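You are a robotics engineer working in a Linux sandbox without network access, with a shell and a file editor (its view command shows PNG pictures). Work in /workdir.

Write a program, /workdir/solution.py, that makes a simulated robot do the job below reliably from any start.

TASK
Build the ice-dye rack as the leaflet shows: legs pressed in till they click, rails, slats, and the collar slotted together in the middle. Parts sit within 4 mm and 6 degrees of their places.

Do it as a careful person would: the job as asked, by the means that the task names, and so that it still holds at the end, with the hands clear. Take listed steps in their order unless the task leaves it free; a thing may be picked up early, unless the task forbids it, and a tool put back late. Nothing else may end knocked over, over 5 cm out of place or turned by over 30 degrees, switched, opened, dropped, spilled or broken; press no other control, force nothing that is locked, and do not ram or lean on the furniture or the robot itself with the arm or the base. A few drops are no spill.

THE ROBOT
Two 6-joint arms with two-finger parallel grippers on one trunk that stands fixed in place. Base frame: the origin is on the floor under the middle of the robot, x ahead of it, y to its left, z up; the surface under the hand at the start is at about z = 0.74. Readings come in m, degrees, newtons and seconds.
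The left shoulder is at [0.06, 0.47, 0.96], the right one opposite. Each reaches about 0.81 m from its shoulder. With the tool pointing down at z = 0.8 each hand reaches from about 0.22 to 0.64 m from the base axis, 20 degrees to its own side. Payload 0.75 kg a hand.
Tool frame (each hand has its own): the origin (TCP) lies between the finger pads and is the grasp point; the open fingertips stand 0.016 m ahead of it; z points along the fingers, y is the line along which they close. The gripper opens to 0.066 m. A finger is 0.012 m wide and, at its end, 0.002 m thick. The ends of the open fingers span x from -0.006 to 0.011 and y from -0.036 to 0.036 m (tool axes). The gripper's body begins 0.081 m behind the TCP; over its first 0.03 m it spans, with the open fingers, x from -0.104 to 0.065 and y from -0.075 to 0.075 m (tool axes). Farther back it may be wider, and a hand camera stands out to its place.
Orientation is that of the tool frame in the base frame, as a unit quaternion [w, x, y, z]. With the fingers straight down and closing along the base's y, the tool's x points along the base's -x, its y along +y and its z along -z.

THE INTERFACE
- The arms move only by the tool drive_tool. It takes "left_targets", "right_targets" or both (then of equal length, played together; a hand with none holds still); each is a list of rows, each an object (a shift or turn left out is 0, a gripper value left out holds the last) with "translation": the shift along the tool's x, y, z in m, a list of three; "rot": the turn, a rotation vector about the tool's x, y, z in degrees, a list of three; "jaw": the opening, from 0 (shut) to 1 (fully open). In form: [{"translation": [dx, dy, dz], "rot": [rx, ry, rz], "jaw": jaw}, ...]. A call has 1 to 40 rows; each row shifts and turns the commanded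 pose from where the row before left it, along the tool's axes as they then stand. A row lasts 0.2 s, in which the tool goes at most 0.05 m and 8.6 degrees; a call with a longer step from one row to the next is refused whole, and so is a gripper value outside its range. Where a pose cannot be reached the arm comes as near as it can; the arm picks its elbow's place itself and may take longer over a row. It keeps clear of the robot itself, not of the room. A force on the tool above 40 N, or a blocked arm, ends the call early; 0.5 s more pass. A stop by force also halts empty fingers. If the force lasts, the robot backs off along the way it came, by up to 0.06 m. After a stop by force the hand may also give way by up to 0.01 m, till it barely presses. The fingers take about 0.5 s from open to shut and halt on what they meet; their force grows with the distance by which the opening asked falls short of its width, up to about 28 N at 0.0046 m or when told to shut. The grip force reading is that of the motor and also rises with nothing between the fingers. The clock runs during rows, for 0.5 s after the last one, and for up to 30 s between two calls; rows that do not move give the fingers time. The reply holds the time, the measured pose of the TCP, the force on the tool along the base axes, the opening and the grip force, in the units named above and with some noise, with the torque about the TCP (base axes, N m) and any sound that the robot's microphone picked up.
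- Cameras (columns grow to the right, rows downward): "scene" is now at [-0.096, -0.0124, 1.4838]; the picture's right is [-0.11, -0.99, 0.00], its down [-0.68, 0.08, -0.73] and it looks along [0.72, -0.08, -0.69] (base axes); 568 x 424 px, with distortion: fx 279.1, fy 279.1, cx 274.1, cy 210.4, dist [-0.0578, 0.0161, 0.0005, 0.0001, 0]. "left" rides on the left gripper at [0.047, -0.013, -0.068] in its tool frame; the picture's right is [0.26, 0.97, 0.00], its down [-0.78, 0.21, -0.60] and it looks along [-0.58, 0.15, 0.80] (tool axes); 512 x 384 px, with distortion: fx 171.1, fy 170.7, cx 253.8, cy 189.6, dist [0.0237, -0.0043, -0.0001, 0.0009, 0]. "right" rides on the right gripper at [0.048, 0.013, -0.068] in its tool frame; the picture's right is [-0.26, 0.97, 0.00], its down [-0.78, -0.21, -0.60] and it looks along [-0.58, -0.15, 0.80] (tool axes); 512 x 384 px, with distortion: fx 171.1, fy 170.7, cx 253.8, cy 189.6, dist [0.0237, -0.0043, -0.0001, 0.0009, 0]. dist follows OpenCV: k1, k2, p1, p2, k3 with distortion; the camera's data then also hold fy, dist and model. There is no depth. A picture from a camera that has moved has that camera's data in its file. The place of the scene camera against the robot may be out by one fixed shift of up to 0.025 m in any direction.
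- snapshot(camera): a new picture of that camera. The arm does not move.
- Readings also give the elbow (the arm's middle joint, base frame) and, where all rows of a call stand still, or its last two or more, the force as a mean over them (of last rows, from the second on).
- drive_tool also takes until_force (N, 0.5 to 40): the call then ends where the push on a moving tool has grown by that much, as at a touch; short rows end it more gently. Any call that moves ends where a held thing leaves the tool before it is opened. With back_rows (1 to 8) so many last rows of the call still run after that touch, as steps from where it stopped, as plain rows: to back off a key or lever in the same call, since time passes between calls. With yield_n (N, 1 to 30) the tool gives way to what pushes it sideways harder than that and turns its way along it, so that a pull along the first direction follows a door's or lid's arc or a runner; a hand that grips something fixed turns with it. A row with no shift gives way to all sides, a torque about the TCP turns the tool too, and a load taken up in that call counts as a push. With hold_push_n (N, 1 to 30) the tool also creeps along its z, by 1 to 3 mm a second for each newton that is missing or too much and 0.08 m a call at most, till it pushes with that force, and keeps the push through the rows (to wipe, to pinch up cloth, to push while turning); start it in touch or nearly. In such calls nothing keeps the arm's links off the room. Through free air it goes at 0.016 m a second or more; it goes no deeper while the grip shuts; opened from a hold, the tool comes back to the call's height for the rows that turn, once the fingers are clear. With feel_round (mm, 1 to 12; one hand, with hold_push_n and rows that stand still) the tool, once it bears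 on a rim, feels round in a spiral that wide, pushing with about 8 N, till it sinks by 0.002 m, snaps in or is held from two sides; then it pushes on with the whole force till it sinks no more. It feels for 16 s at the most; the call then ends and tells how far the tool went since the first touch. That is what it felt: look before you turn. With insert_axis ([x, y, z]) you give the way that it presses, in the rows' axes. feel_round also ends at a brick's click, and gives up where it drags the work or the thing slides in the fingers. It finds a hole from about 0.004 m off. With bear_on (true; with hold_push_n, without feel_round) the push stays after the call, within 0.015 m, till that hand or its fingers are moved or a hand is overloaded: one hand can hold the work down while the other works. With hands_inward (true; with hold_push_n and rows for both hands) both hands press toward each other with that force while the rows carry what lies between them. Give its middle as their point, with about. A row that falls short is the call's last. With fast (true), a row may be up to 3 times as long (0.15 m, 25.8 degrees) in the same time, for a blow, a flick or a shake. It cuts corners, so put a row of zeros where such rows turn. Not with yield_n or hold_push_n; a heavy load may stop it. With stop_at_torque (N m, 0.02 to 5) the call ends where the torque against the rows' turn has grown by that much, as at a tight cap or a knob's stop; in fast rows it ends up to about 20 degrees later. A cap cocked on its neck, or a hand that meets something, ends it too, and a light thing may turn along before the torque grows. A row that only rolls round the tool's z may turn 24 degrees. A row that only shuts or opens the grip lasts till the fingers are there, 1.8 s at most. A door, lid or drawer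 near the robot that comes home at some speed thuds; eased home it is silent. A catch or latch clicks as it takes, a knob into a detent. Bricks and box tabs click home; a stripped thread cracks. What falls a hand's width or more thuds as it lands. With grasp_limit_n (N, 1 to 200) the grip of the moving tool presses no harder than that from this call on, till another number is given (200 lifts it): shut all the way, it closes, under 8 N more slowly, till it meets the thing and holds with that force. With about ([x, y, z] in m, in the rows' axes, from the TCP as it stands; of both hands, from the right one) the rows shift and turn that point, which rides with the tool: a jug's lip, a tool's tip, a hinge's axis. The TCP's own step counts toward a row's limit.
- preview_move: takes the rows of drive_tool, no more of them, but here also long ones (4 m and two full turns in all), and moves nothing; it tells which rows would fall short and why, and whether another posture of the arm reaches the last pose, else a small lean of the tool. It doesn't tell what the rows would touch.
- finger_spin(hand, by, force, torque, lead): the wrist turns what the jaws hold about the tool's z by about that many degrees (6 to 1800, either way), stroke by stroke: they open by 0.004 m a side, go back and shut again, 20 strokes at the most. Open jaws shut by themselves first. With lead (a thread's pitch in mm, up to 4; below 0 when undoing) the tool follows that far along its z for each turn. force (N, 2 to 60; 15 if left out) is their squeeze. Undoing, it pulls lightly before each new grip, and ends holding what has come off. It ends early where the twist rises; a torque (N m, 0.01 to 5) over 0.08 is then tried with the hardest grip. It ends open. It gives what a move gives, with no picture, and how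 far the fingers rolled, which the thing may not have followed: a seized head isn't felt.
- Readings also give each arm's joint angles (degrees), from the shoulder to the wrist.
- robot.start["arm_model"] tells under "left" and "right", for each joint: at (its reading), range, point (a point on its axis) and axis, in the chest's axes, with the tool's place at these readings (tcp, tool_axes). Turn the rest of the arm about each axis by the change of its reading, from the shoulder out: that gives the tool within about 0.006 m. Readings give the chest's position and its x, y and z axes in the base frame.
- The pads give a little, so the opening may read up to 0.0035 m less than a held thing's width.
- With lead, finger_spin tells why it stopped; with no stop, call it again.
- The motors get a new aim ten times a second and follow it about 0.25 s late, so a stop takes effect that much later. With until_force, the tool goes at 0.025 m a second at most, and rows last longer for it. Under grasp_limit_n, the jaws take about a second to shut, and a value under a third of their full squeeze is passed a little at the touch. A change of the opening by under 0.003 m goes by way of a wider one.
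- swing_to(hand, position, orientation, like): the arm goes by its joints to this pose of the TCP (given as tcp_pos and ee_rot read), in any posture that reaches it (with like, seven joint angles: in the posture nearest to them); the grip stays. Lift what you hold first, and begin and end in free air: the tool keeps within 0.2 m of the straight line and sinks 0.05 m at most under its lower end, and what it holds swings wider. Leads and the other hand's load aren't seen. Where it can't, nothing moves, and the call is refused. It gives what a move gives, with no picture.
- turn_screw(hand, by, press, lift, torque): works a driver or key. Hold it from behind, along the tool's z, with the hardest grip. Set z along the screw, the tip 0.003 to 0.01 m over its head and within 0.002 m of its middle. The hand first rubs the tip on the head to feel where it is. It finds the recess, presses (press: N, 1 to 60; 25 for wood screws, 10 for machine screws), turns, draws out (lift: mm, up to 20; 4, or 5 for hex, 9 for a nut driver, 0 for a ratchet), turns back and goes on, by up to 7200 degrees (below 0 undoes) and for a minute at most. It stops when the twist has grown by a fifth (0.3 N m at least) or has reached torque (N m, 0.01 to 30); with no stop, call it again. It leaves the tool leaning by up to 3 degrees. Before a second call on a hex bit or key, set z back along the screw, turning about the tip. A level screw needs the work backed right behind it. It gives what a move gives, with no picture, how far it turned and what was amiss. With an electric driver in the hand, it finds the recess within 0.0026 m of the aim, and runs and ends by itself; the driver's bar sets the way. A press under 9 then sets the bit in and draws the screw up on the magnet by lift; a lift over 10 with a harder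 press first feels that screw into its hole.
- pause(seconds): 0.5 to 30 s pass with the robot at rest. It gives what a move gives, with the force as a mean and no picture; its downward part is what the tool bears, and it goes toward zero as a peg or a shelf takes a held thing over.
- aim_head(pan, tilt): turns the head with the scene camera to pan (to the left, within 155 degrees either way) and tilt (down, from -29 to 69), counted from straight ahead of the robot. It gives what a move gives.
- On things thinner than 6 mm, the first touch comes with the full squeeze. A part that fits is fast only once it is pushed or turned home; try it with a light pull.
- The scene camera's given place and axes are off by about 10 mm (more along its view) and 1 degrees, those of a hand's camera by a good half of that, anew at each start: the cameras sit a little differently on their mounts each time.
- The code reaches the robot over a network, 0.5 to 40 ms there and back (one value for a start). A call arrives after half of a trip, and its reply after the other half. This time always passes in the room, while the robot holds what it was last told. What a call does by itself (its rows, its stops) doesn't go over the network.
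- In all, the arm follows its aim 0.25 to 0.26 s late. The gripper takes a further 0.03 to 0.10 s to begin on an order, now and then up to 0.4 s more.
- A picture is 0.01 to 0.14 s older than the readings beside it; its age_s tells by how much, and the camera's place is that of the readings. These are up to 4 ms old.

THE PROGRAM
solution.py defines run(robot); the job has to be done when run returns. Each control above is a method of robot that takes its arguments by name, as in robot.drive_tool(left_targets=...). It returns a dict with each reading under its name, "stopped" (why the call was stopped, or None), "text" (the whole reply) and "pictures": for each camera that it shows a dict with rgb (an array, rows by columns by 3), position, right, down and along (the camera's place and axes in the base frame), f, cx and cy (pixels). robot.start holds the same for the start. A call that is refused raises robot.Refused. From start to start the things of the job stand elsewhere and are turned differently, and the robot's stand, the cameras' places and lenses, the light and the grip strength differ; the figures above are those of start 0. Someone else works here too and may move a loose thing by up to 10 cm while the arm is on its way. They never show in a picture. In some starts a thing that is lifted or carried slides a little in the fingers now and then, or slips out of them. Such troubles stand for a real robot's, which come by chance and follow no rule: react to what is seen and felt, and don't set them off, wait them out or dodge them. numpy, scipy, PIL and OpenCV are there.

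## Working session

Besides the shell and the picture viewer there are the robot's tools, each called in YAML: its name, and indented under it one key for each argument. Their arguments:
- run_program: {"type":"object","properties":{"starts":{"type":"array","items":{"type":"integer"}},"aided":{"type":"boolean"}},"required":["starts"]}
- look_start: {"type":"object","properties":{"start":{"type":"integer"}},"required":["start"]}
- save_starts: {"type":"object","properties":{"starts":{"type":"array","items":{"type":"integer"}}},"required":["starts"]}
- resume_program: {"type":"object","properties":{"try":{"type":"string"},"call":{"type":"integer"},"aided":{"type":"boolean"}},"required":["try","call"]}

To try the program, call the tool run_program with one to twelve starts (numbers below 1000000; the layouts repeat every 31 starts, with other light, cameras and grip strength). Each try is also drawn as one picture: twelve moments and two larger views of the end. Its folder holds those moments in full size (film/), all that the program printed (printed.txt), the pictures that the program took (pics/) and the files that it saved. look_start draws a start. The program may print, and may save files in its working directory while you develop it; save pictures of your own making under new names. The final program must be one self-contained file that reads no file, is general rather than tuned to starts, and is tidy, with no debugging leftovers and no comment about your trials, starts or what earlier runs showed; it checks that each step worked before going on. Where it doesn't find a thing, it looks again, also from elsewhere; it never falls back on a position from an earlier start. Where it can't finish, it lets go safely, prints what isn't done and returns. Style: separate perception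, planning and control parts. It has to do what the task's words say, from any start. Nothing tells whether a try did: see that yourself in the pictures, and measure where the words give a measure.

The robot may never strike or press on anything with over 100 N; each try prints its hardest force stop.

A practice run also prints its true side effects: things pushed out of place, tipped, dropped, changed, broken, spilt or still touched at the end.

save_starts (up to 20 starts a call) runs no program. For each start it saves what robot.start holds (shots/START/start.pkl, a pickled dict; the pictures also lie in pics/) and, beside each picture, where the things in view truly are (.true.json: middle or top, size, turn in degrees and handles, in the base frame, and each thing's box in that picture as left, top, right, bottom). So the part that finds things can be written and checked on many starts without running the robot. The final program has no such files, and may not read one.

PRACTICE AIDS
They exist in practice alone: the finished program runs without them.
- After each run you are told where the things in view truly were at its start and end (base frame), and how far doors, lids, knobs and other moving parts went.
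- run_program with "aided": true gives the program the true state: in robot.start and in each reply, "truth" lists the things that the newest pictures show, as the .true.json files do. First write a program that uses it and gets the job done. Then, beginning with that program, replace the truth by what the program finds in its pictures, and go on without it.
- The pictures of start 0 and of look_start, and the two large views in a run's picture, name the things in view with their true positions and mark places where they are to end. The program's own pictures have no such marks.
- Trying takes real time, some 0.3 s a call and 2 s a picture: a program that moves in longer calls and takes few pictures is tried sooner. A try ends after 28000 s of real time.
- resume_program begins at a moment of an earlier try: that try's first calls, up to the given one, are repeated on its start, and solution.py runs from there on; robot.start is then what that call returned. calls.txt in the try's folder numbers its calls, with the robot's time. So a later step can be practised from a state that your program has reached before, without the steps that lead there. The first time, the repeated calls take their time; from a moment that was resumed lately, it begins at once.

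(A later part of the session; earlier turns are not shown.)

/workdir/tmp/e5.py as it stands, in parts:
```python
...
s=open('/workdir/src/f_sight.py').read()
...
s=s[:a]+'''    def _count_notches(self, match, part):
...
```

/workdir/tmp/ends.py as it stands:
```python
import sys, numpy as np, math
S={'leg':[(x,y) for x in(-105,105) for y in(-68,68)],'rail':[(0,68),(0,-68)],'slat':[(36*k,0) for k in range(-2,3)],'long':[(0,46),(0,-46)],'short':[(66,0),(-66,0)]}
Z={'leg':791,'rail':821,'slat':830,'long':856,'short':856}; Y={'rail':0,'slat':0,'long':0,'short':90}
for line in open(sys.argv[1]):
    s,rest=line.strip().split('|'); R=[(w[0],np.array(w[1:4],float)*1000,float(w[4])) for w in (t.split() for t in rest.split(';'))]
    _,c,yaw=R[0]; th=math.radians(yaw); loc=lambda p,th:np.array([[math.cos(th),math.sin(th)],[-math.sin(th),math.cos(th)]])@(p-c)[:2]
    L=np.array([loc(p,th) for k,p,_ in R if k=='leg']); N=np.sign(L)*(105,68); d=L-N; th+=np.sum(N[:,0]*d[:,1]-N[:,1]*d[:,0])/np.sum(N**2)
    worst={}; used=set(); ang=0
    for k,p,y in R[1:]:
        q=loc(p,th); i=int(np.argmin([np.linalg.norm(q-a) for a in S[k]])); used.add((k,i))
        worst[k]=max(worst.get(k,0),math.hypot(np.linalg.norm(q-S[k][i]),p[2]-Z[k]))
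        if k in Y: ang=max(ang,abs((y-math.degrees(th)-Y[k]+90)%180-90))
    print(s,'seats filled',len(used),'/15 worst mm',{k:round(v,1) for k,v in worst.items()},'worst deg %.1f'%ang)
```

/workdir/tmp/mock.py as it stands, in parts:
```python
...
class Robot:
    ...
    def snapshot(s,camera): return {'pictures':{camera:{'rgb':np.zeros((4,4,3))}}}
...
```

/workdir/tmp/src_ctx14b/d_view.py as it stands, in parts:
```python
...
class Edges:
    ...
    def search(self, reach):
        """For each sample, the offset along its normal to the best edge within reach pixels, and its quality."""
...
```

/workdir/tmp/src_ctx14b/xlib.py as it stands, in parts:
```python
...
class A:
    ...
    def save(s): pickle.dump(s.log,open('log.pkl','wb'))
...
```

```bash
cd /workdir; cat src/z_debug.py; cat tmp/ev.sh; cat src/h_control.py
```

```text
# ---------------- debug layer (never part of the final program) ----------------
import pickle, time, os
np.set_printoptions(precision=1, suppress=True, linewidth=200)
KIND={'drip pan':'pan','notched rail':'rail','rack slat':'slat','rack leg':'leg','long collar wall':'long wall','short collar wall':'short wall'}
class Dbg:
    f=None; n=0; b=None; depth=0; truth=None; calls=[]; t=0
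def say(*a):
    if Dbg.f is None: Dbg.f=open('debug.txt','w',buffering=1)
    print('%6.1f %4.0f'%(Dbg.t,time.process_time()),' '*Dbg.depth,*a,file=Dbg.f)
def name(x):
    if isinstance(x,Part): return '%s%d'%(x.kind[:2],(x.rows.start-66)//6)
    if isinstance(x,Way):
        G=x.grasp.T; return '%s[site %s%s lean %.0f open %.0f c%.1f]'%(x.hand[0],G[:3,3]*1000,'' if x.grasp.start is G else ' askew',math.degrees(math.asin(np.clip(cross(x.grasp.approach,G[:3,2])@G[:3,1],-1,1))),x.opening,x.cost)
    if isinstance(x,Seat): return 'seat(%s %.0f %.0f)'%(x.kind,*(x.T[:2,3]*1000))
    if isinstance(x,Plan): return 'plan c%.1f %s %s%s -> %s %s'%(x.cost,name(x.part),name(x.pick),' HANDOVER' if x.taker else '',name(x.place),name(x.seat))
    if hasattr(x,"matches"): return ""
    if isinstance(x,np.ndarray): return str(x[:3,3]*1000) if x.shape==(4,4) else str(x*1000)
    if isinstance(x,(tuple,list)): return '('+' '.join(map(name,x))+')'
    if isinstance(x,float): return '%.4g'%x
    return '' if callable(x) else str(x)
def traced(cls,fn,quiet=False):
    if not hasattr(cls,fn): return
    orig=getattr(cls,fn)
    def wrapper(self,*a,**k):
        if not quiet: say('>',fn,*[name(x) for x in a])
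        Dbg.depth+=1
        try: r=orig(self,*a,**k)
        finally: Dbg.depth-=1
        if r is not None or quiet: say('<',fn,*([name(x) for x in a] if quiet else []),'=',name(r))
        return r
    setattr(cls,fn,wrapper)
for fn in 'survey search rethink inspect confirm reseat review move deliver put_down unclick finish'.split(): traced(Builder,fn)
for fn in 'recover take hand_over drag_pan lower release let_go ease_in rake'.split(): traced(Skills,fn)
traced(Planner,'pan_place',True)
_accept=Builder.accept
def accept(self,part,seat,match):
    own=difference(self.belief.pose(part),self.belief.pose(seat.base)@seat.T); R=self.belief.pose(seat.base)[:3,:3]
    sh,tn=self.planner.off_seat(part,seat); say('ACCEPT?',name(part),R.T@own[:3]*1000,'%.1f mm %.1f deg'%(sh*1000,tn/DEG)); _accept(self,part,seat,match)
Builder.accept=accept
def _wrap_fit(fn):
    orig=getattr(Skills,fn)
    def w(self,part,seat,approach):
        r=None
        try: r=orig(self,part,seat,approach); return r
        finally: say('DESCENDED',r,'h %.1f beside %.1f'%(approach.height()*1000,approach.beside()*1000),self.motion.sounds)
    setattr(Skills,fn,w)
_wrap_fit('fit'); _wrap_fit('stand')
_next=Builder.next_move
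def next_move(self):
    if Dbg.t>CAP: say('TIME CAP'); return False
    try: return _next(self)
    except Stopped: raise
    except Exception:
        import traceback; say('STOPPED EXC',traceback.format_exc()); print('EXC',traceback.format_exc()[-600:]); raise
Builder.next_move=next_move
CAP=2000
_bear=Motion.bear
def bear(self,hand,force,point):
    a=self.belief.pose(hand); _bear(self,hand,force,point); say('bear',force,'moved',difference(self.belief.pose(hand),a)[:3]*1000,'F',np.array(self.reply[hand+'_ft_force']))
Motion.bear=bear
_finish=Builder.finish
def finish(self):
    _finish(self); dump()
    for p in self.belief.parts:
        if p.seat: say('END',name(p),name(p.seat),(p.local-p.seat.T)[:3,3]*1000)
Builder.finish=finish
traced(Motion,'grip',True)
_init=Builder.__init__
def init(self,robot):
    _init(self,robot); Dbg.b=self; os.makedirs('looks',exist_ok=True)
    pickle.dump({k:v for k,v in robot.start.items()},open('looks/start.pkl','wb'))
Builder.__init__=init
def state(b):
    e,P,parts=b.errors.copy(),b.P.copy(),[dict(vars(p)) for p in b.parts]
    for d in parts:
        d.pop('shape'); d['parent']=b.parts.index(d['parent']) if isinstance(d['parent'],Part) else d['parent']
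        d['seat']=d['seat'] and {k:v for k,v in vars(d['seat']).items() if k!='base'}
    return e,P.astype(np.float64),parts,dict(b.q),dict(b.gap),dict(b.seen_at)
_shoot=Eyes.shoot
def shoot(self,camera):
    r=self.robot.snapshot(camera=camera); Dbg.truth=r.get('truth'); return r['pictures'][camera]
Eyes.shoot=shoot
_study=Eyes.study
def study(self,camera,data,parts,search=(),fallen=False):
    b=self.belief; Dbg.n+=1
    ok,png=cv2.imencode('.png',np.asarray(data['rgb'],np.uint8))
    pickle.dump((state(b),camera,dict(data,rgb=png),[b.parts.index(p) for p in parts],list(search),Dbg.truth),open('looks/%03d.pkl'%Dbg.n,'wb'))
    before={p:inv(b.pose(camera))@b.pose(p) for p in parts if p.local is not None and camera in HANDS}
    v=_study(self,camera,data,parts,search,fallen); out=[]
    for p,m in v.matches.items():
        txt='%s:%.2f/%.1f%s'%(name(p),m.score,m.seen,'' if m.good else ' LOST' if p.lost else ' bad')
        if p in before and p in parts[:2]:
            d=difference(inv(b.pose(camera))@b.pose(p),before[p]); txt+=' d%s %s'%(d[:3]*1000,d[3:]/DEG)
        out.append(txt)
    say('look',Dbg.n,camera,' '.join(out))
    return v
Eyes.study=study
_send=Motion.send
def send(self,rows):
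    try: _send(self,rows)
    finally:
        rep=self.reply; Dbg.t=rep['t']
        Dbg.calls.append({k:v for k,v in rep.items() if k not in('truth','pictures','text')}|{'aim':dict(self.aim),'goal':dict(self.goal),'side':dict(self.side),'trim':dict(self.trim),'held':bool(self.belief.held()),'rows':{h:len(x) for h,x in rows.items()}})
        if rep['stopped']: say('STOPPED',rep['stopped'])
        if any('out of reach' in k for k in rep): say('STOPPED',rep['text'][:200].replace('\n',' '),[v for k,v in rep.items() if 'out of reach' in k])
        if rep.get('heard'): say('SOUND',repr(rep['heard']))
Motion.send=send
_anchor=Motion.anchor
def anchor(self,hand):
    r=self.reply; was=self.steps[hand]>self.MOST_STEPS; d=(self.goal[hand]-self.belief.q[hand])/DEG; _anchor(self,hand)
    if self.reply is not r or was: say('ANCHOR',hand,'adrift' if was else d,'refused' if self.reply is r else 'moved %s'%(difference(read_pose(self.reply,hand),read_pose(r,hand))[:3]*1000))
Motion.anchor=anchor
_steer=Motion.steer
def steer(self,hand,T,*a,**k):
    r=_steer(self,hand,T,*a,**k); d=difference(self.belief.pose(hand),T)
    say('steer z%.1f err'%(T[2,3]*1000),d[:3]*1000,d[3:]/DEG,'F',np.array(self.reply[hand+'_ft_force'])); return r
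Motion.steer=steer
def dump(): pickle.dump(Dbg.calls,open('calls.pkl','wb'))
#!/bin/bash
# event counts per run: ev.sh runs/029*
for r in "$@"; do python3 - $r <<'E'
import sys,re,collections
L=open(sys.argv[1]+'/debug.txt').read().split('\n') if __import__('os').path.exists(sys.argv[1]+'/debug.txt') else []
cur=None;c=collections.Counter()
for l in L:
    m=re.search(r'> lower (\w\w)\d+ .*lean (-?\d+)',l)
    if m: cur=m[1]; lean=m[2]
    if 'DESCENDED False' in l or 'DESCENDED None' in l: c['D'+cur+(lean if cur=='le' else '')]+=1
    m=re.search(r'> (reseat|put_down|confirm) (\w\w)',l)
    if m and m[1]!='confirm': c[m[1][:2]+'-'+m[2]]+=1
    if 'take = False' in l: c['takeF']+=1
    if 'STOPPED' in l: c['STOP('+re.sub(r'.*\): ','',l.split('STOPPED')[1])[:22].strip()+')']+=1
    if '> search' in l: c['search']+=1
    if '> rethink' in l: c['rethink']+=1
    if "SOUND" in l and 'thud' in l: c['thud']+=1
    if "SOUND" in l and 'pop' in l: c['pop']+=1
if L: print(sys.argv[1][5:],L[-2].split()[0],' '.join(f'{k}:{v}' for k,v in c.items() if (k,v)!=('search',1)))
E
done


# ======================================================================================
# Control, part 1: soft joints, with friction fed forward and the rest corrected from the readings
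# ======================================================================================
FULL_OPENING = 66.0


class Stopped(Exception):
    """The robot ended a move early."""


class Motion:
    """Drives the hands to true poses. Openings are in mm."""
    SAG = np.array([0, 0.18, 0.12, 0, 0.3, 0]) * DEG
    FRICTION, LOADED_FRICTION = np.array([[0.15, 0.5, 0.38, 0.17, 0.2, 0.15], [0, 0.08, 0, 0, 0, 0]]) * DEG
    MOST_STEPS = 80
    STIFFNESS = np.array([43, 265, 227, 10.4, 37, 10.4])

    def __init__(self, robot, belief):
        self.robot, self.belief = robot, belief
        self.sounds, self.pops = [], []
        self.reply = robot.start
        self.aim = {hand: read_pose(robot.start, hand) for hand in HANDS}
        self.steps = dict.fromkeys(HANDS, np.inf)
        self.goal = dict(belief.q)
        self.side = {hand: np.zeros(6) for hand in HANDS}
        self.trim = {hand: np.zeros(6) for hand in HANDS}

    def _rows_to(self, hand, extra=0.0):
        """Rows that take the command to where it brings the joints to their goal, and extra beyond."""
        arm, load = self.belief.arms[hand], np.zeros(6)
        load[arm.PITCHES] = arm.load(self.goal[hand])
        lag = (self.FRICTION + self.LOADED_FRICTION * np.abs(load)) * self.side[hand] - self.SAG * load + self.trim[hand]
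        start, end, rows = self.aim[hand], arm.forward(self.goal[hand] + lag + extra), []
        span = difference(end, start)
        count = max(1, math.ceil(max(norm(span[:3]) / 0.048, norm(span[3:]) / (8.4 * DEG))))
        self.steps[hand] += count
        for i in range(count):
            reached = blend(start, end, (i + 1) / count)
            step, self.aim[hand] = inv(self.aim[hand]) @ reached, reached
            rows.append({'translation': step[:3, 3].tolist(), 'rot': (rotvec(step[:3, :3]) / DEG).tolist()})
        return rows

    def _rows_along(self, hand, path, pace):
        """Rows through a list of joint readings, at about pace metres a row."""
        arm, rows = self.belief.arms[hand], []
        for q in path:
            poses = [arm.forward(between) for between in np.linspace(self.goal[hand], q, 4)]
            spans = [difference(b, a) for a, b in zip(poses, poses[1:])]
            count = max(1, math.ceil(3 * max(max(norm(s[:3]) / pace, norm(s[3:]) / (7.5 * DEG)) for s in spans)))
            for between in np.linspace(self.goal[hand], q, count + 1)[1:]:
                self.side[hand] = (self.side[hand] + (between - self.goal[hand]) / (0.5 * DEG)).clip(-1, 1)
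                self.goal[hand] = between
                rows += self._rows_to(hand)
        return rows

    def send(self, rows):
        """Plays each hand's rows."""
        count = max(map(len, rows.values()))
        for first in range(0, count, 40):
            targets = {hand + '_targets': (own + [{}] * count)[first:min(count, first + 40)] for hand, own in rows.items()}
            self._heed(self.robot.drive_tool(**targets), rows)

    def _heed(self, reply, hands):
        """Takes in the reply to a move. After one that ended early, the commands stand about where the hands are."""
        self.reply = reply
        self.belief.read(reply)
        heard = re.findall(r'\w+', str(reply.get('heard', '')))
        self.sounds += heard
        if 'pop' in heard:
            self.pops.append(min((self.belief.pose(hand)[:3, 3] for hand in hands), key=lambda point: point[2]))
        trouble = reply['stopped'] or next((key for key in reply if 'out of reach' in key), None)
        if trouble:
            for hand in HANDS if reply['stopped'] else hands:
                self.aim[hand] = read_pose(reply, hand)
                self.steps[hand] = np.inf
                self._stand(hand)
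            raise Stopped(trouble)

    def anchor(self, hand):
        """Rows are steps from a commanded pose that is never told. Now and then a swing in free air sets it anew."""
        if self.steps[hand] > self.MOST_STEPS or np.abs(self.goal[hand] - self.belief.q[hand]).max() > 3 * DEG:
            x, y, z, w = Rotation.from_matrix(self.aim[hand][:3, :3]).as_quat().tolist()
            with contextlib.suppress(self.robot.Refused):
                self._heed(self.robot.swing_to(hand=hand, position=self.aim[hand][:3, 3].tolist(), orientation=[w, x, y, z],
                                               like=list(self.reply[hand + '_joint angles'])), [hand])
                self.steps[hand] = 0

    def _stand(self, hand):
        self.goal[hand], self.side[hand], self.trim[hand] = self.belief.q[hand], np.zeros(6), np.zeros(6)

    def follow(self, paths, opening=None, rest=1, pace=0.04):
        """Takes one hand or both through lists of joint readings."""
        rows = {hand: self._rows_along(hand, path, pace) + [{}] * rest for hand, path in paths.items()}
        if opening is not None:
            for own in rows.values():
                own[len(own) // 2] = dict(own[len(own) // 2], jaw=min(1.0, opening / FULL_OPENING))
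        self.send(rows)

    def joints(self, hand, T):
        return self.belief.arms[hand].reading_for(T, self.belief.error(hand))

    def line(self, hand, T, opening=None, rest=0, pace=0.015):
        """A straight move."""
        start = self.belief.arms[hand].true_pose(self.goal[hand], self.belief.error(hand))[0]
        count = max(1, math.ceil(norm(T[:3, 3] - start[:3, 3]) / pace))
        self.follow({hand: [self.joints(hand, blend(start, T, (i + 1) / count)) for i in range(count)]}, opening, rest)

    def steer(self, hand, T, rest=0):
        """A short move that also makes up for half of what the joints missed of the last one."""
        self.trim[hand] = (self.trim[hand] + 0.5 * (self.goal[hand] - self.belief.q[hand])).clip(-1.2 * DEG, 1.2 * DEG)
        self.line(hand, T, rest=rest)

    def upthrust(self, hand):
        return self.reply[hand + '_ft_force'][2]

    def forget_trim(self, hand):
        self.trim[hand] = np.zeros(6)

    def bear(self, hand, force, point):
        """Pushes straight down through a point with about force newtons, until the hand's next move."""
        _, axes, points = self.belief.arms[hand].chain(self.goal[hand] + self.belief.error(hand)[Arm.OFFSETS])
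        self.send({hand: self._rows_to(hand, -force * cross(axes, point - points)[:, 2] / self.STIFFNESS) + [{}]})

    def relax(self, hand):
        """Takes the command back to where the hand is, so that it pushes nothing."""
        self._stand(hand)
        self.send({hand: self._rows_to(hand)})

    def grip(self, hand, opening):
        """Sets the fingers and returns the opening that they reach."""
        self.send({hand: [{'jaw': min(1.0, opening / FULL_OPENING)}]})
        return self.belief.gap[hand] / MM

    def rest(self, hand, rows=1):
        self.send({hand: [{}] * rows})
```

```bash
cd /workdir/runs/039_start1012; awk '$2>520 && $2<790' calls.txt | grep -c snapshot; python3 - <<'E'
import glob,re,os
T={int(l.split()[0]):float(l.split()[1]) for l in open('calls.txt')}
P=sorted(glob.glob('pics/*.png'))
print([(os.path.basename(p)[:-4],T.get(int(os.path.basename(p).split('_')[0]))) for p in P if 490<T.get(int(os.path.basename(p).split('_')[0]),0)<800])
E
sed -n 500,520p calls.txt
```

```text
42
[('427_left', 501.6), ('429_left', 503.0), ('443_left', 513.3), ('446_right', 515.9), ('449_right', 518.0), ('451_right', 519.6), ('454_left', 523.0), ('458_right', 530.0), ('460_right', 531.4), ('470_right', 541.7), ('472_right', 542.6), ('497_right', 570.1), ('501_right', 573.2), ('503_right', 578.9), ('512_right', 585.0), ('514_right', 586.5), ('527_right', 595.9), ('529_right', 597.4), ('533_left', 600.8), ('537_right', 607.4), ('539_right', 609.0), ('549_right', 621.4), ('551_right', 622.9), ('578_right', 650.8), ('580_right', 657.2), ('582_right', 660.2), ('591_right', 678.6), ('593_right', 681.8), ('618_right', 714.7), ('621_right', 722.5), ('624_left', 724.9), ('628_right', 727.4), ('630_right', 728.9), ('632_right', 731.3), ('635_left', 736.2), ('639_right',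 739.5), ('641_right', 741.8), ('644_left', 747.8), ('648_right', 750.5), ('650_right', 751.9), ('659_right', 761.2), ('668_right', 770.3), ('671_right', 774.4), ('673_right', 775.9), ('683_right', 786.7), ('692_right', 794.0)]
500 572.3 s drive_tool
501 573.2 s drive_tool
502 574.7 s drive_tool
503 578.9 s drive_tool
504 579.6 s swing_to
505 579.6 s snapshot
506 581.0 s drive_tool
507 581.0 s snapshot
508 581.9 s drive_tool
509 582.6 s drive_tool
510 583.4 s drive_tool
511 584.2 s drive_tool
512 585.0 s drive_tool
513 585.7 s drive_tool
514 586.5 s drive_tool
515 587.2 s drive_tool
516 587.9 s drive_tool
517 588.6 s drive_tool
518 589.4 s drive_tool
519 590.1 s drive_tool
520 590.8 s drive_tool
```

```bash
cd /workdir/runs/039_start1012; python3 - <<'E'
import glob,re,os
C=[l.split() for l in open('calls.txt')]
S=[(int(c[0]),float(c[1])) for c in C if c[3]=='snapshot']
P=sorted((p for p in glob.glob('pics/*.png') if not p.startswith('pics/000')),key=lambda p:int(re.search(r'\d+',p)[0]))
print(len(S),len(P))
L=[(os.path.basename(p)[:-4],s[0],s[1]) for p,s in zip(P,S) if 480<s[1]<800]; print(L)
from PIL import Image,ImageDraw
sel=[l for l in L if 590<l[2]<730][:20]
W=Image.new('RGB',(5*320,4*240))
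for i,l in enumerate(sel):
    im=Image.open(f'pics/{l[0]}.png').convert('RGB').resize((320,240)); ImageDraw.Draw(im).text((3,3),f'{l[0]} {l[2]}',fill='yellow'); W.paste(im,(i%5*320,i//5*240))
W.save('/workdir/tmp/m1012.png')
E
```

```text
164 164
[('454_left', 413, 480.9), ('458_right', 417, 487.6), ('460_right', 419, 489.0), ('470_right', 428, 501.6), ('472_right', 430, 503.1), ('497_right', 455, 523.0), ('501_right', 458, 530.0), ('503_right', 460, 531.4), ('512_right', 469, 540.3), ('514_right', 471, 541.7), ('527_right', 484, 551.8), ('529_right', 486, 554.4), ('533_left', 489, 560.4), ('537_right', 493, 567.2), ('539_right', 495, 568.6), ('549_right', 505, 579.6), ('551_right', 507, 581.0), ('578_right', 533, 600.8), ('580_right', 535, 605.9), ('582_right', 537, 607.4), ('591_right', 546, 619.2), ('593_right', 548, 620.5), ('618_right', 572, 639.0), ('621_right', 575, 644.8), ('624_left', 578, 650.8), ('628_right', 581, 657.2), ('630_right', 583, 660.2), ('632_right', 585, 664.9), ('635_left', 588, 671.5), ('639_right', 592, 678.7), ('641_right', 594, 681.8), ('644_left', 597, 688.0), ('648_right', 600, 696.9), ('650_right', 602, 698.5), ('659_right', 611, 708.3), ('668_right', 620, 715.8), ('671_right', 623, 723.3), ('673_right', 625, 725.0), ('683_right', 634, 734.9), ('692_right', 643, 742.9), ('694_right', 645, 747.8), ('696_right', 647, 749.5), ('705_right', 656, 758.5), ('715_right', 666, 767.2), ('721_left', 671, 774.4), ('723_left', 673, 775.9), ('732_left', 682, 785.5), ('742_left', 692, 794.0)]
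```

View /workdir/tmp/m1012.png

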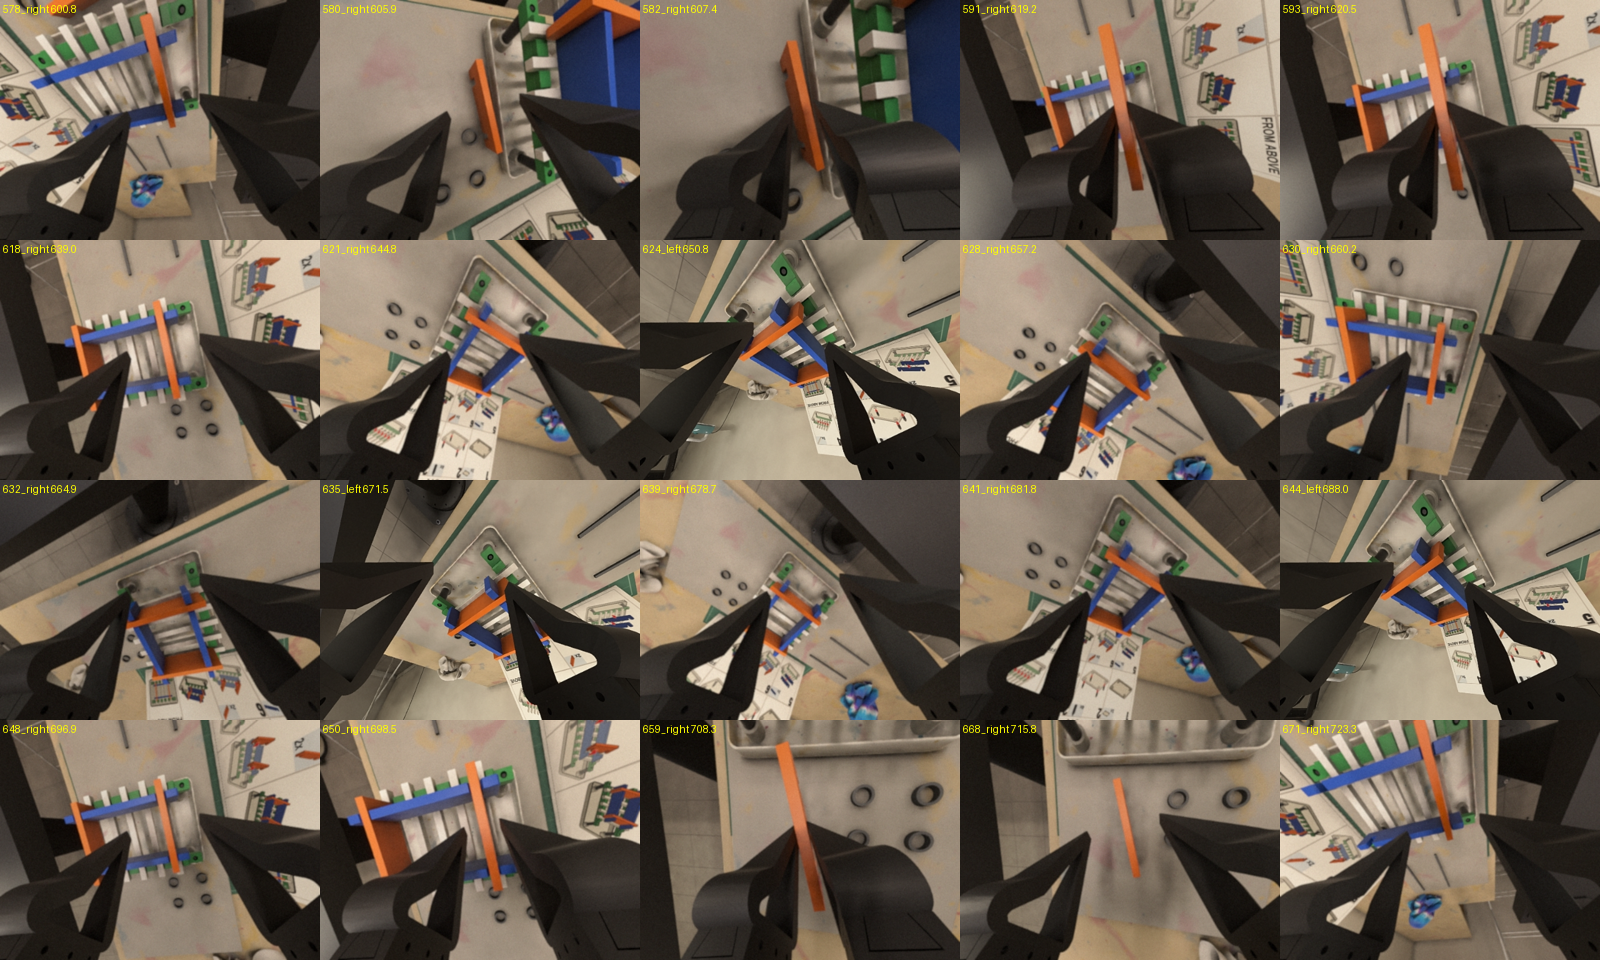

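```bash
cd /workdir; cp solution.py tmp/final_039.py
cat > solution.py <<'EOF'
def run(robot):
    for cam in ('right', 'scene'):
        r = robot.snapshot(camera=cam)
    t = r.get('truth'); t = t['things'] if isinstance(t, dict) else t
    for x in t: print(x['name'], x['centre'], x.get('yaw'))
EOF
sed -n 570,582p runs/039_start1012/calls.txt
```

```text
570 637.8 s drive_tool
571 638.9 s drive_tool
572 639.0 s snapshot
573 640.0 s swing_to
574 644.7 s drive_tool
575 644.8 s snapshot
576 647.5 s drive_tool
577 650.8 s drive_tool
578 650.8 s snapshot
579 654.3 s drive_tool
580 657.2 s drive_tool
581 657.2 s snapshot
582 660.2 s drive_tool
```

resume_program:
  try: "039_start1012"
  call: 574
  aided: true

```text
start 1012: the program ran to its end; ended at 645 s after 2 calls; force stops 0; side effects: none; picture: runs/040_start1012/film.png
truly, at the start (base frame, m): drip pan middle [0.436, -0.068, 0.761], turned -2.0 degrees; notched rail middle [0.317, 0.24, 0.76], turned -90.0 degrees; notched rail middle [0.372, 0.24, 0.76], turned -90.0 degrees; rack slat middle [0.507, 0.335, 0.761], turned -90.0 degrees; rack slat middle [0.507, 0.29, 0.761], turned -90.0 degrees; rack slat middle [0.579, 0.239, 0.76], turned -98.0 degrees; rack slat middle [0.507, 0.2, 0.761], turned -90.0 degrees; rack slat middle [0.507, 0.155, 0.761], turned -90.0 degrees; long collar wall middle [0.422, -0.378, 0.769], turned -178.0 degrees; short collar wall middle [0.441, -0.193, 0.769], turned 3.0 degrees; long collar wall middle [0.444, -0.341, 0.769], turned -179.0 degrees; short collar wall middle [0.424, -0.469, 0.765], turned 153.0 degrees; rack leg middle [0.297, -0.287, 0.781], turned -98.0 degrees; rack leg middle [0.431, -0.244, 0.781], turned -179.0 degrees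; rack leg middle [0.534, -0.4, 0.781], turned -90.0 degrees; rack leg middle [0.663, -0.36, 0.749], turned -92.0 degrees
truly, at the end (base frame, m): drip pan middle [0.437, -0.067, 0.761], turned -1.0 degrees; notched rail middle [0.436, -0.136, 0.821], turned 178.0 degrees; notched rail middle [0.439, 0.001, 0.821], turned 179.0 degrees; rack slat middle [0.51, -0.07, 0.83], turned 179.0 degrees; rack slat middle [0.474, -0.069, 0.83], turned 179.0 degrees; rack slat middle [0.438, -0.069, 0.83], turned 179.0 degrees; rack slat middle [0.365, -0.066, 0.83], turned 179.0 degrees; rack slat middle [0.402, -0.066, 0.83], turned 179.0 degrees; long collar wall middle [0.436, -0.114, 0.856], turned 179.0 degrees; short collar wall middle [0.504, -0.069, 0.856], turned -91.0 degrees; long collar wall middle [0.439, -0.022, 0.856], turned -1.0 degrees; short collar wall middle [0.372, -0.066, 0.856], turned -91.0 degrees; rack leg middle [0.544, -0.002, 0.791], turned 142.0 degrees; rack leg middle [0.334, 0.003, 0.791], turned -86.0 degrees; rack leg middle [0.331, -0.133, 0.791], turned -46.0 degrees; rack leg middle [0.541, -0.138, 0.791], turned -59.0 degrees
drip pan [0.437, -0.067, 0.761] -1.0
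notched rail [0.436, -0.136, 0.821] 178.0
notched rail [0.439, 0.001, 0.821] 179.0
rack slat [0.51, -0.07, 0.83] 179.0
rack slat [0.474, -0.069, 0.83] 179.0
rack slat [0.438, -0.069, 0.83] 179.0
rack slat [0.365, -0.066, 0.83] 179.0
rack slat [0.402, -0.066, 0.83] 179.0
long collar wall [0.436, -0.114, 0.856] 179.0
short collar wall [0.504, -0.069, 0.856] -91.0
long collar wall [0.439, -0.022, 0.856] -1.0
short collar wall [0.372, -0.066, 0.856] -91.0
rack leg [0.544, -0.002, 0.791] 142.0
rack leg [0.334, 0.003, 0.791] -86.0
rack leg [0.331, -0.133, 0.791] -46.0
rack leg [0.541, -0.138, 0.791] -59.0
```

```bash
cd /workdir; ./mk.sh; cmp solution.py tmp/final_039.py && echo restored; cat tmp/lk.py; sed -n 290,545p src/f_sight.py
```

```text
restored
# usage: lk.py RUNDIR N [N...]  replays looks and draws overlays.  env: S scale, BOX=x0,y0,x1,y1, PRE=1 (before update), G gamma, RAW=1
exec(open('/workdir/tmp/off.py').read())
def load(run,n):
    start=pickle.load(open(f'/workdir/runs/{run}/looks/start.pkl','rb'))
    st,camera,data,idx,search,truth=pickle.load(open(f'/workdir/runs/{run}/looks/{n:03d}.pkl','rb'))
    b=Belief(start); e,P,parts,q,gap,seen=st
    b.errors,b.P,b.q,b.gap,b.seen_at=e,P,q,gap,seen
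    for p,d in zip(b.parts,parts):
        d=dict(d); d['parent']=b.parts[d['parent']] if isinstance(d['parent'],int) else d['parent']
        if d['seat']:
            s=Seat.__new__(Seat); vars(s).update(d['seat']); d['seat']=s
        vars(p).update(d)
    b._cache={}
    data=dict(data,rgb=cv2.imdecode(data['rgb'],1))
    return b,camera,data,[b.parts[i] for i in idx],search,truth
def nm(x): return '%s%d'%(x.kind[:2],(x.rows.start-66)//6)
def replay(run,n):
    b,camera,data,parts,search,truth=load(run,n)
    v=View(b,camera,data)
    if not os.environ.get('PRE'):
        if camera in HANDS: v.align()
        v.track(parts)
        for k in search: v.detect(k,n>8)
    return b,v,truth
if __name__=='__main__' and sys.argv[0].endswith('lk.py'):
    ims=[]; box=os.environ.get('BOX'); box=box and [int(x) for x in box.split(',')]
    for n in map(int,sys.argv[2:]):
        b,v,truth=replay(sys.argv[1],n)
        print(n,v.name,' '.join('%s:%.2f/%.1f%s'%(nm(p),m.score,m.seen,'' if m.good else '!') for p,m in v.matches.items()))
        S=int(os.environ.get('S',2)); G=float(os.environ.get('G',1))
        if os.environ.get('RAW'): ims.append(draw(v.picture,[],flip=v.name!='scene',scale=S,box=box,gamma=G))
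        ims.append(overlay(v,S,box,G))
    grid(ims,int(os.environ.get('C',2)))
        upright_leg = part.kind == 'leg' and match.start[2, 2] > 0.9
        self.belief.put(part, match.start, match.doubt + spread(np.array([150, 150, 0]), EZ * 20 * (not upright_leg)))
        if part.kind in BARS:
            lengthwise = np.r_[match.pose[:3, 0], 0, 0, 0] / (12 * MM)
            self._fuse(part, match.pose, np.outer(lengthwise, lengthwise), np.zeros(6), np.zeros((6, 6)))
        self._accept(part, match)
        part.lost, part.sightings, part.seat, self.matches[part] = False, 1, None, match

    def _other_posture(self, part, tracked):
        """A fresh fit of the part, resting on any side, if that is clearly better than the tracked fit."""
        T = self.belief.pose(part)
        long_axis = T[:3, 0] if part.kind != 'leg' else T[:3, 2] if abs(T[2, 2]) < 0.7 else T[:3, 3] - self.camera[:3, 3]
        postures = self._postures(part.kind, T[:3, 3], math.atan2(long_axis[1], long_axis[0]))
        matches = [self._try(part.kind, other, part) for other in postures]
        best = max((m for m in matches if m.clear and m.seen > 0.6 and self._rests(m)), key=lambda m: m.rank, default=None)
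        if best and best.rank > self._rank(tracked) + 0.04:
            return best

    def _rests(self, match):
        """Whether a fit has a part borne at both halves and not sunk, as far as the camera's own doubt lets one tell."""
        belief, board, J = self.belief, self.belief.board, self._located()[1]
        if self.name == 'scene' or match.shape is board.shape:
            return True
        on_board = not board.lost and (np.abs(apply(inv(belief.pose(board)), match.pose[:3, 3])) < board.shape.half - 0.01)[:2].all()
        points, slack = apply(match.pose, match.shape.wire), 5 * MM + 2 * math.sqrt(J[2] @ belief.P @ J[2])
        heights = points[:, 2] - (BOARD_TOP if on_board else TABLE)
        gaps = [heights - 0.015] + [p.shape.clearance(apply(inv(belief.pose(p)), points)) for p in belief.things() if not p.lost]
        borne = match.shape.wire[np.min(gaps, 0) < slack, 0]
        return heights.min() > -slack and (borne < 0).any() and (borne > 0).any()

    def _rank(self, match):
        """A fit's score, with favour for upright postures where the picture is coarse or shows the part edge-on."""
        eye = inv(match.pose)[:3, :] @ self.camera[:, 3]
        coarse, edge_on = norm(eye) / self.picture.focal[0] / MM, ramp(abs(unit(eye)[1]), 0.35, 0.15)
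        favour = (0.02 + 0.04 * coarse) * (match.pose[2, 2] > 0.75 or match.shape is SHAPES['slat']) - (0.03 + 0.25 * edge_on) * (match.pose[2, 2] < -0.75)
        return match.score + favour + 0.1 * math.log(min(match.size + 1, 60 if match.shape is not SHAPES['slat'] else 250))

    def _try(self, kind, T, part=None, scale=1.0, leaning=False):
        """Fits a kind of part that may rest at about T, beginning at scale times its distance from the camera."""
        heading, sight = rot(EZ * yaw_of(T)), T[:3, 3] - self.camera[:3, 3]
        if kind in ('board', 'pan'):
            doubt = spread(np.array([10, 10, 0.3]), np.array([0.03, 0.03, 2.5]))
        elif kind == 'leg' and T[2, 2] > 0.9:
            doubt = spread(np.array([7, 7, 5]), np.array([0.7, 0.7, 0.1]))
        elif kind == 'leg':
            doubt = spread(np.array([4, 7, 8]), np.array([12, 5, 0.1]), T[:3, :3])
        elif leaning:
            from_foot = lever(T[:3, 0] * SHAPES[kind].half[0] * np.sign(T[2, 0]))
            doubt = from_foot @ spread(np.array([16, 8, 5]), np.array([7, 6, 4]), heading) @ from_foot.T
        else:
            doubt = spread(np.array([10, 7, 5]), np.array([4, 2.5, 4]), heading)
        J = lever(sight) @ self._located()[1]
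        match = Match(self, SHAPES[kind], shifted(T, sight * (scale - 1)), doubt + J @ self.belief.P @ J.T, self._blockers(part))
        match, shift = self._count_notches(match, part)
        match.start, match.doubt, match.rank = T @ shift, doubt, self._rank(match) - 0.03 * leaning
        return match

    def _credible(self, match, evidence):
        """Whether a new find is clear, has the right colour inside, and leaves room for what is known already.

        From the head, a part on the rack is hard to tell from one under it. A slat hardly shows against the pan,
        and any pale stripe would pass for one if it needed neither an end nor a support.
        """
        score, balance = np.array(FIND_MARK[match.shape.colour]) - 0.05 * min(3, self.belief.vain_searches)
        if match.good and match.shape.colour == 'white' and self._covers_rail(match, evidence):
            score, balance = 0.7, 0.5
        if not match.good or match.seen < 0.6 or match.score < score or match.balance < balance or not self._rests(match):
            return False
        edges, amid_rack = match.edges, bool(self._rack_tops()) and self._over_rack(match.pose[:3, 3])
        if amid_rack and self.name == 'scene' and not self.belief.vain_searches:
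            return False
        inside = sample(evidence, (edges.uv - 1.4 * edges.normal)[edges.rim]).mean()
        if match.shape.colour == 'white':
            shows_end = match.pose[:3, 0] @ match.information[:3, :3] @ match.pose[:3, 0] > (5 * MM) ** -2
            inside = (inside + 0.2 * amid_rack) * (shows_end and match.surprise < 4.5)
        if match.shape.colour == 'dark':
            axis = apply(self.inward @ match.pose, np.linspace(-0.026, 0.016, 9)[:, None] * EZ)
            inside = min(inside - 0.05, sample(evidence, self.picture.project(axis)).mean() + 0.05)
        return (match.shape.colour == 'plain' or inside > 0.55) and not any(
            coincide(p.shape, match.pose, self.belief.pose(p)) for p in self.belief.parts if not p.lost and p.shape is match.shape)

    def _covers_rail(self, match, evidence):
        """Whether the picture shows a part where it would lie across a seated rail."""
        axis = apply(match.pose, np.linspace(-1, 1, 60)[:, None] * EX * match.shape.half)
        beyond = axis + unit(axis - self.camera[:3, 3]) * 0.05
        for rail in self.belief.of_kind('rail'):
            if rail.seat:
                back = inv(self.belief.pose(rail))
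                near, far = (rail.shape.hides(apply(back, self.camera[:3, 3]), apply(back, points)) for points in (axis, beyond))
                uv = self.picture.project(apply(self.inward, axis[far & ~near]))
                if len(uv) > 2 and sample(evidence, uv).mean() > 0.5:
                    return True
        return False

    def _on_table(self, kind, points):
        """Whether points lie where a part of that kind can be: on the table, and not behind the leaflet."""
        if self.belief.board.lost:
            return np.ones(np.shape(points)[:-1], bool)
        x, y, _ = np.moveaxis(apply(inv(self.belief.pose(self.belief.board)), points), -1, 0)
        if kind == 'pan':
            return (np.abs(x) < 0.12) & (np.abs(y) < 0.3)
        return (x > (-0.196 if kind == 'leg' else -0.21)) & (x < np.where(np.abs(y) < 0.21, 0.205, 0.3)) & (y > -0.58) & (y < 0.53)

    def _postures(self, kind, centre, yaw):
        """The ways in which a part may rest where the line of sight through centre meets its support."""
        def meets(height):
            eye = self.camera[:3, 3]
            return eye + (centre - eye) * (height - eye[2]) / (centre[2] - eye[2])

        supports = [BOARD_TOP if kind in ('board', 'pan') else BOARD_TOP - 2 * MM]
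        supports += [top for top in self._rack_tops() if self._over_rack(meets(top + 0.01))]
        rests = list(itertools.product(supports, RESTING[kind]))
        rests += [(top - 6 * MM, ON_CORNER) for top in supports[1:2] if kind == 'slat']
        for support, R in rests:
            yield pose(meets(support + np.abs(R[2]) @ SHAPES[kind].half * (kind != 'board')), rot(EZ * yaw) @ R)

    def _rack_tops(self):
        """The heights at which something may lie on what is built: on the rails or slats, and on the collar."""
        tops = [self.belief.pose(part)[2, 3] + part.shape.half[2] for part in self.belief.parts
                if part.seat and not part.lost and part.kind in BARS]
        return [min(tops)] + [max(tops)] * bool(max(tops) > min(tops) + 0.01) if tops else []

    def _over_rack(self, points):
        pan = self.belief.pan
        return pan.local is not None and np.linalg.norm((points - self.belief.pose(pan)[:3, 3])[..., :2], axis=-1) < 0.15

    def _leaning(self, kind, centre, yaw):
        """The ways in which a part with one end on the board may slope, and look like a level one at centre.

        Of a slat that dips into the pan, little more than the upper half may show.
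        """
        level, unseen = rot(EZ * yaw) @ EX, (0, 0.03, 0.06) if kind == 'slat' and self._over_rack(centre) else (0,)
        for slope, R, hidden in itertools.product(np.array([-36, -24, -12, 12, 24, 36]) * DEG, RESTING[kind], unseen):
            middle = centre - level * hidden * np.sign(slope)
            sight = unit(self.camera[:3, 3] - middle)
            rise = math.sin(slope) / sight[2]
            run = rise ** 2 * ((level @ sight) ** 2 - 1) + 1
            if run > 0:
                axis = (math.sqrt(run) - rise * (level @ sight)) * level + rise * sight
                R = rot(EZ * math.atan2(axis[1], axis[0])) @ rot(EY * -slope) @ R
                yield pose(middle + sight * (BOARD_TOP + np.abs(R[2]) @ SHAPES[kind].half - middle[2]) / sight[2], R)

    def _beyond_board(self, values):
        """A map of values, less the usual one of the board, or of the whole picture if little of the board shows."""
        picture, board = self.picture, self.belief.board
        mask = np.zeros(self.busy.shape, np.uint8)
        if not board.lost:
            picture.paint(mask, apply(self.inward @ self.belief.pose(board), board.shape.hulls[0]))
        shown = values[(mask > 0) & (picture.neutral > 0.5) & ~self.busy]
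        return values - np.median(shown if len(shown) > 1000 else values[~self.cover])

    def _evidence(self, kind):
        """For each pixel, how much it looks like a part of that kind, and whether it is still unaccounted for."""
        picture, belief, colour = self.picture, self.belief, SHAPES[kind].colour
        taken = self.busy.astype(np.uint8)
        size = 2 * round(picture.focal[0] * 0.016 / max(0.06, self.camera[2, 3] - BOARD_TOP)) + 3
        if colour in picture.maps:
            evidence = picture.maps[colour]
        elif colour == 'plain':
            evidence = ramp(self._beyond_board(picture.level), 0.02, 0.2) * picture.neutral
        elif colour == 'dark':
            hat = cv2.morphologyEx(picture.level, cv2.MORPH_BLACKHAT, np.ones((size, size), np.uint8))
            evidence = ramp(hat, 0.25, 0.6) * ramp(self._beyond_board(picture.level), -0.45, -0.8)
            evidence *= 1 - np.max([picture.maps[tint] for tint in ('blue', 'green', 'orange')], 0)
        else:
            hat = cv2.morphologyEx(picture.level, cv2.MORPH_TOPHAT, np.ones((size, size), np.uint8))
            ground = cv2.medianBlur((picture.level * 45).clip(0, 255).astype(np.uint8), min(4 * size + 1, 99)) / 45
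            evidence = ramp(np.minimum(hat, picture.level - ground), 0.04, 0.18) * picture.neutral
            evidence *= ramp(self._beyond_board(picture.warmth), 0.15, 0.07)
        for part in belief.parts:
            if not part.lost and (part.kind == kind or (part.kind, kind) == ('pan', 'slat')):
                for hull in part.shape.hulls[:-1] if part is belief.pan else part.shape.hulls:
                    picture.paint(taken, apply(self.inward @ belief.pose(part), hull))
        if colour == 'white' and not belief.board.lost:
            picture.paint(taken, apply(self.inward @ belief.pose(belief.board), LEAFLET.hulls[0]))
        return evidence.astype(np.float32), cv2.dilate(taken, np.ones((3, 3), np.uint8)) == 0

    def _seeds(self, kind, evidence, free, support, tried):
        """Places and headings at which a view from above shows a bar of the part's size on a support, best first."""
        large = kind in ('board', 'pan')
        cell, level = (0.005 if large else 0.003), support + 0.013 * (kind != 'board')
        xs, ys = np.arange(0.15, 0.85, cell), np.arange(-0.75, 0.75, cell)
        grid = np.stack(np.broadcast_arrays(xs[None], ys[:, None], level), -1)
        points = apply(self.inward, grid)
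        uv = self.picture.project(points)
        valid = self.picture.inside(uv) & (points[..., 2] > 0.03) & (sample(free.astype(np.float32), uv) > 0.5)
        if self.name != 'scene':
            valid &= np.linalg.norm(points, axis=2) < (0.6 if large else 0.42)
        top, valid = sample(evidence, uv) * valid, valid.astype(np.float32)
        best, heading = np.zeros(top.shape, np.float32), np.zeros(top.shape)
        for yaw in np.arange(-12, 13, 3) * DEG if kind == 'board' else np.arange(0, 180, 15 if kind == 'leg' else 5) * DEG:
            kernels = bar_kernels(kind, round(yaw, 4), cell)
            inner, outer = (cv2.filter2D(top, -1, k, borderType=cv2.BORDER_CONSTANT) for k in kernels)
            if large:
                shown = [cv2.filter2D(valid, -1, k, borderType=cv2.BORDER_CONSTANT) for k in kernels]
                response = (inner / (shown[0] + 1e-3) - outer / (shown[1] + 1e-3)) * shown[0] * (np.minimum(*shown) > 0.4)
            else:
                step = np.round(np.array([math.sin(yaw), math.cos(yaw)]) * 2 * SHAPES[kind].half.max() / cell).astype(int)
                runs_on = np.maximum(np.roll(inner, step, (0, 1)), np.roll(inner, -step, (0, 1)))
                response = inner - 0.7 * outer - 0.4 * runs_on * (kind == 'leg')
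            heading[response > best] = yaw
            best = np.maximum(best, response)
        best *= self._on_table(kind, grid) if support == BOARD_TOP else self._over_rack(grid)
        for centre in tried:
            best[np.linalg.norm(grid - centre, axis=2) < 0.012] = 0
        for _ in range(9):
            index = np.unravel_index(best.argmax(), best.shape)
            if best[index] < (0.03 if large else 0.16):
                return
            yield grid[index], heading[index]
            offset = (grid - grid[index]) @ rot(EZ * heading[index])
            best[(np.abs(offset[..., 0]) < 0.6 * SHAPES[kind].half.max()) & (np.abs(offset[..., 1]) < 0.016)] = 0


@functools.lru_cache(maxsize=None)
def bar_kernels(kind, yaw, cell):
    """Averaging kernels for the inside of a part seen from above and for a band around it."""
    length, width, band = {'board': (170, 410, 20), 'pan': (135, 100, 15), 'leg': (26, 8, 10), 'slat': (90, 6, 10)}.get(
        kind, (SHAPES[kind].half[0] / MM, 12, 0))
    steps = np.arange(-1.0, 1.001, 1 / math.ceil(math.hypot(length + 20, width + 20) * MM / cell))
    x, y = np.meshgrid(*[steps * (len(steps) // 2) * cell / MM] * 2)
    along, across = np.abs(x * math.cos(yaw) + y * math.sin(yaw)), np.abs(y * math.cos(yaw) - x * math.sin(yaw))
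    outside = np.maximum(along - length, across - width)
    inner = ramp(outside, 1.5, -1.5) * (outside > -max(20, 2 * band))
    outer = (outside > 3) & (along < length + max(band, 12) + 3) & (across < width + band + 3 * (band > 0))
    return [(k / k.sum()).astype(np.float32) for k in (inner, outer)]


class Eyes:
    """Takes pictures and works them into the belief."""

    def __init__(self, robot, belief):
        self.robot, self.belief = robot, belief

    def shoot(self, camera):
        return self.robot.snapshot(camera=camera)['pictures'][camera]

    def study(self, camera, data, parts, search=(), fallen=False):
        view = View(self.belief, camera, data)
        if camera in HANDS:
            view.align()
        view.track(parts)
        for kind in search:
            view.detect(kind, fallen)
        return view

    def sweep(self, camera, search=()):
        """Refits all that is known, and looks for parts of the kinds named."""
        return self.study(camera, self.shoot(camera), self.belief.parts, search, fallen=True)

    def look(self, hand, *first):
        """A close look: the parts named, then the pan and the nearest others."""
        belief, here = self.belief, self.belief.pose(hand)[:3, 3]
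        others = [p for p in belief.things() if not p.lost and p not in first and p is not belief.pan]
        others.sort(key=lambda p: p.shape.clearance(apply(inv(belief.pose(p)), [here]))[0])
        return self.study(hand, self.shoot(hand), list(first) + [belief.pan] * (belief.pan not in first) + others[:5])
```

```bash
cd /workdir/runs/039_start1012; cat pics/621_right.json; echo; python3 - <<'E'
import glob,re,os
C=[l.split() for l in open('calls.txt')]
S=[(int(c[0]),float(c[1])) for c in C if c[3]=='snapshot']
P=sorted((p for p in glob.glob('pics/*.png') if not p.startswith('pics/000')),key=lambda p:int(re.search(r'\d+',p)[0]))
L=[(os.path.basename(p)[:-4],s[0],s[1]) for p,s in zip(P,S)]
from PIL import Image,ImageDraw
sel=[l for l in L if 740<l[2]<900][:24]
W=Image.new('RGB',(6*256,4*192))
for i,l in enumerate(sel):
    im=Image.open(f'pics/{l[0]}.png').convert('RGB').resize((256,192)); ImageDraw.Draw(im).text((3,3),f'{l[0]} {l[2]}',fill='yellow'); W.paste(im,(i%6*256,i//6*192))
W.save('/workdir/tmp/m1012.png')
E
```

```text
{"position": [0.3331, -0.1266, 1.0206], "right": [-0.5524, 0.8122, -0.1878], "down": [0.5917, 0.5408, 0.598], "along": [0.5872, 0.2191, -0.7792], "f": 171.1, "cx": 253.8, "cy": 189.6, "fy": 170.7, "dist": [0.0237, -0.0043, -0.0001, 0.0009, 0], "model": "radial", "age_s": 0.03}
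```

View /workdir/tmp/m1012.png

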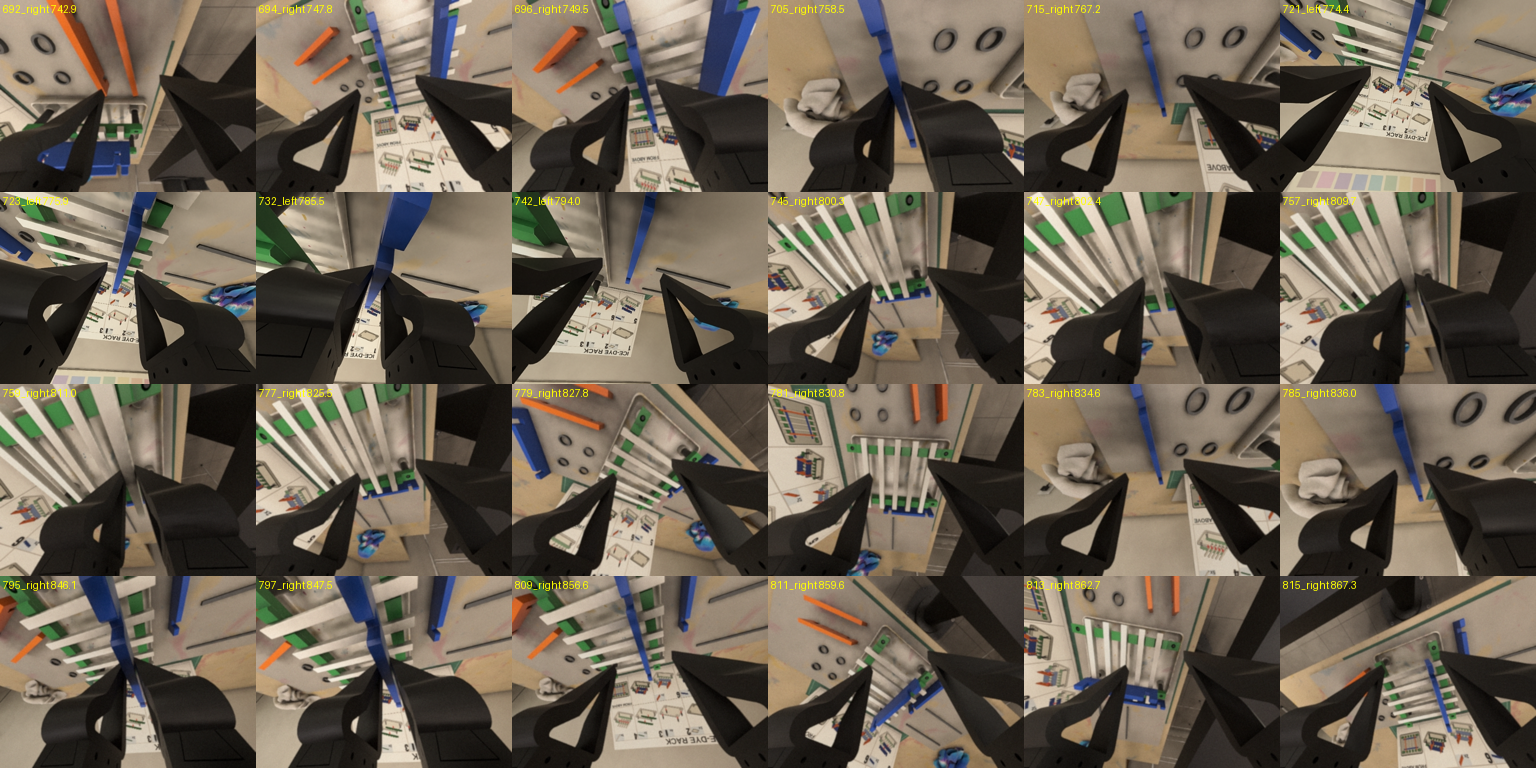

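save_starts:
  starts: [1012]

```text
shots/1012: start.pkl, pics/000_scene.true.json, pics/000_right.true.json, pics/000_left.true.json
```

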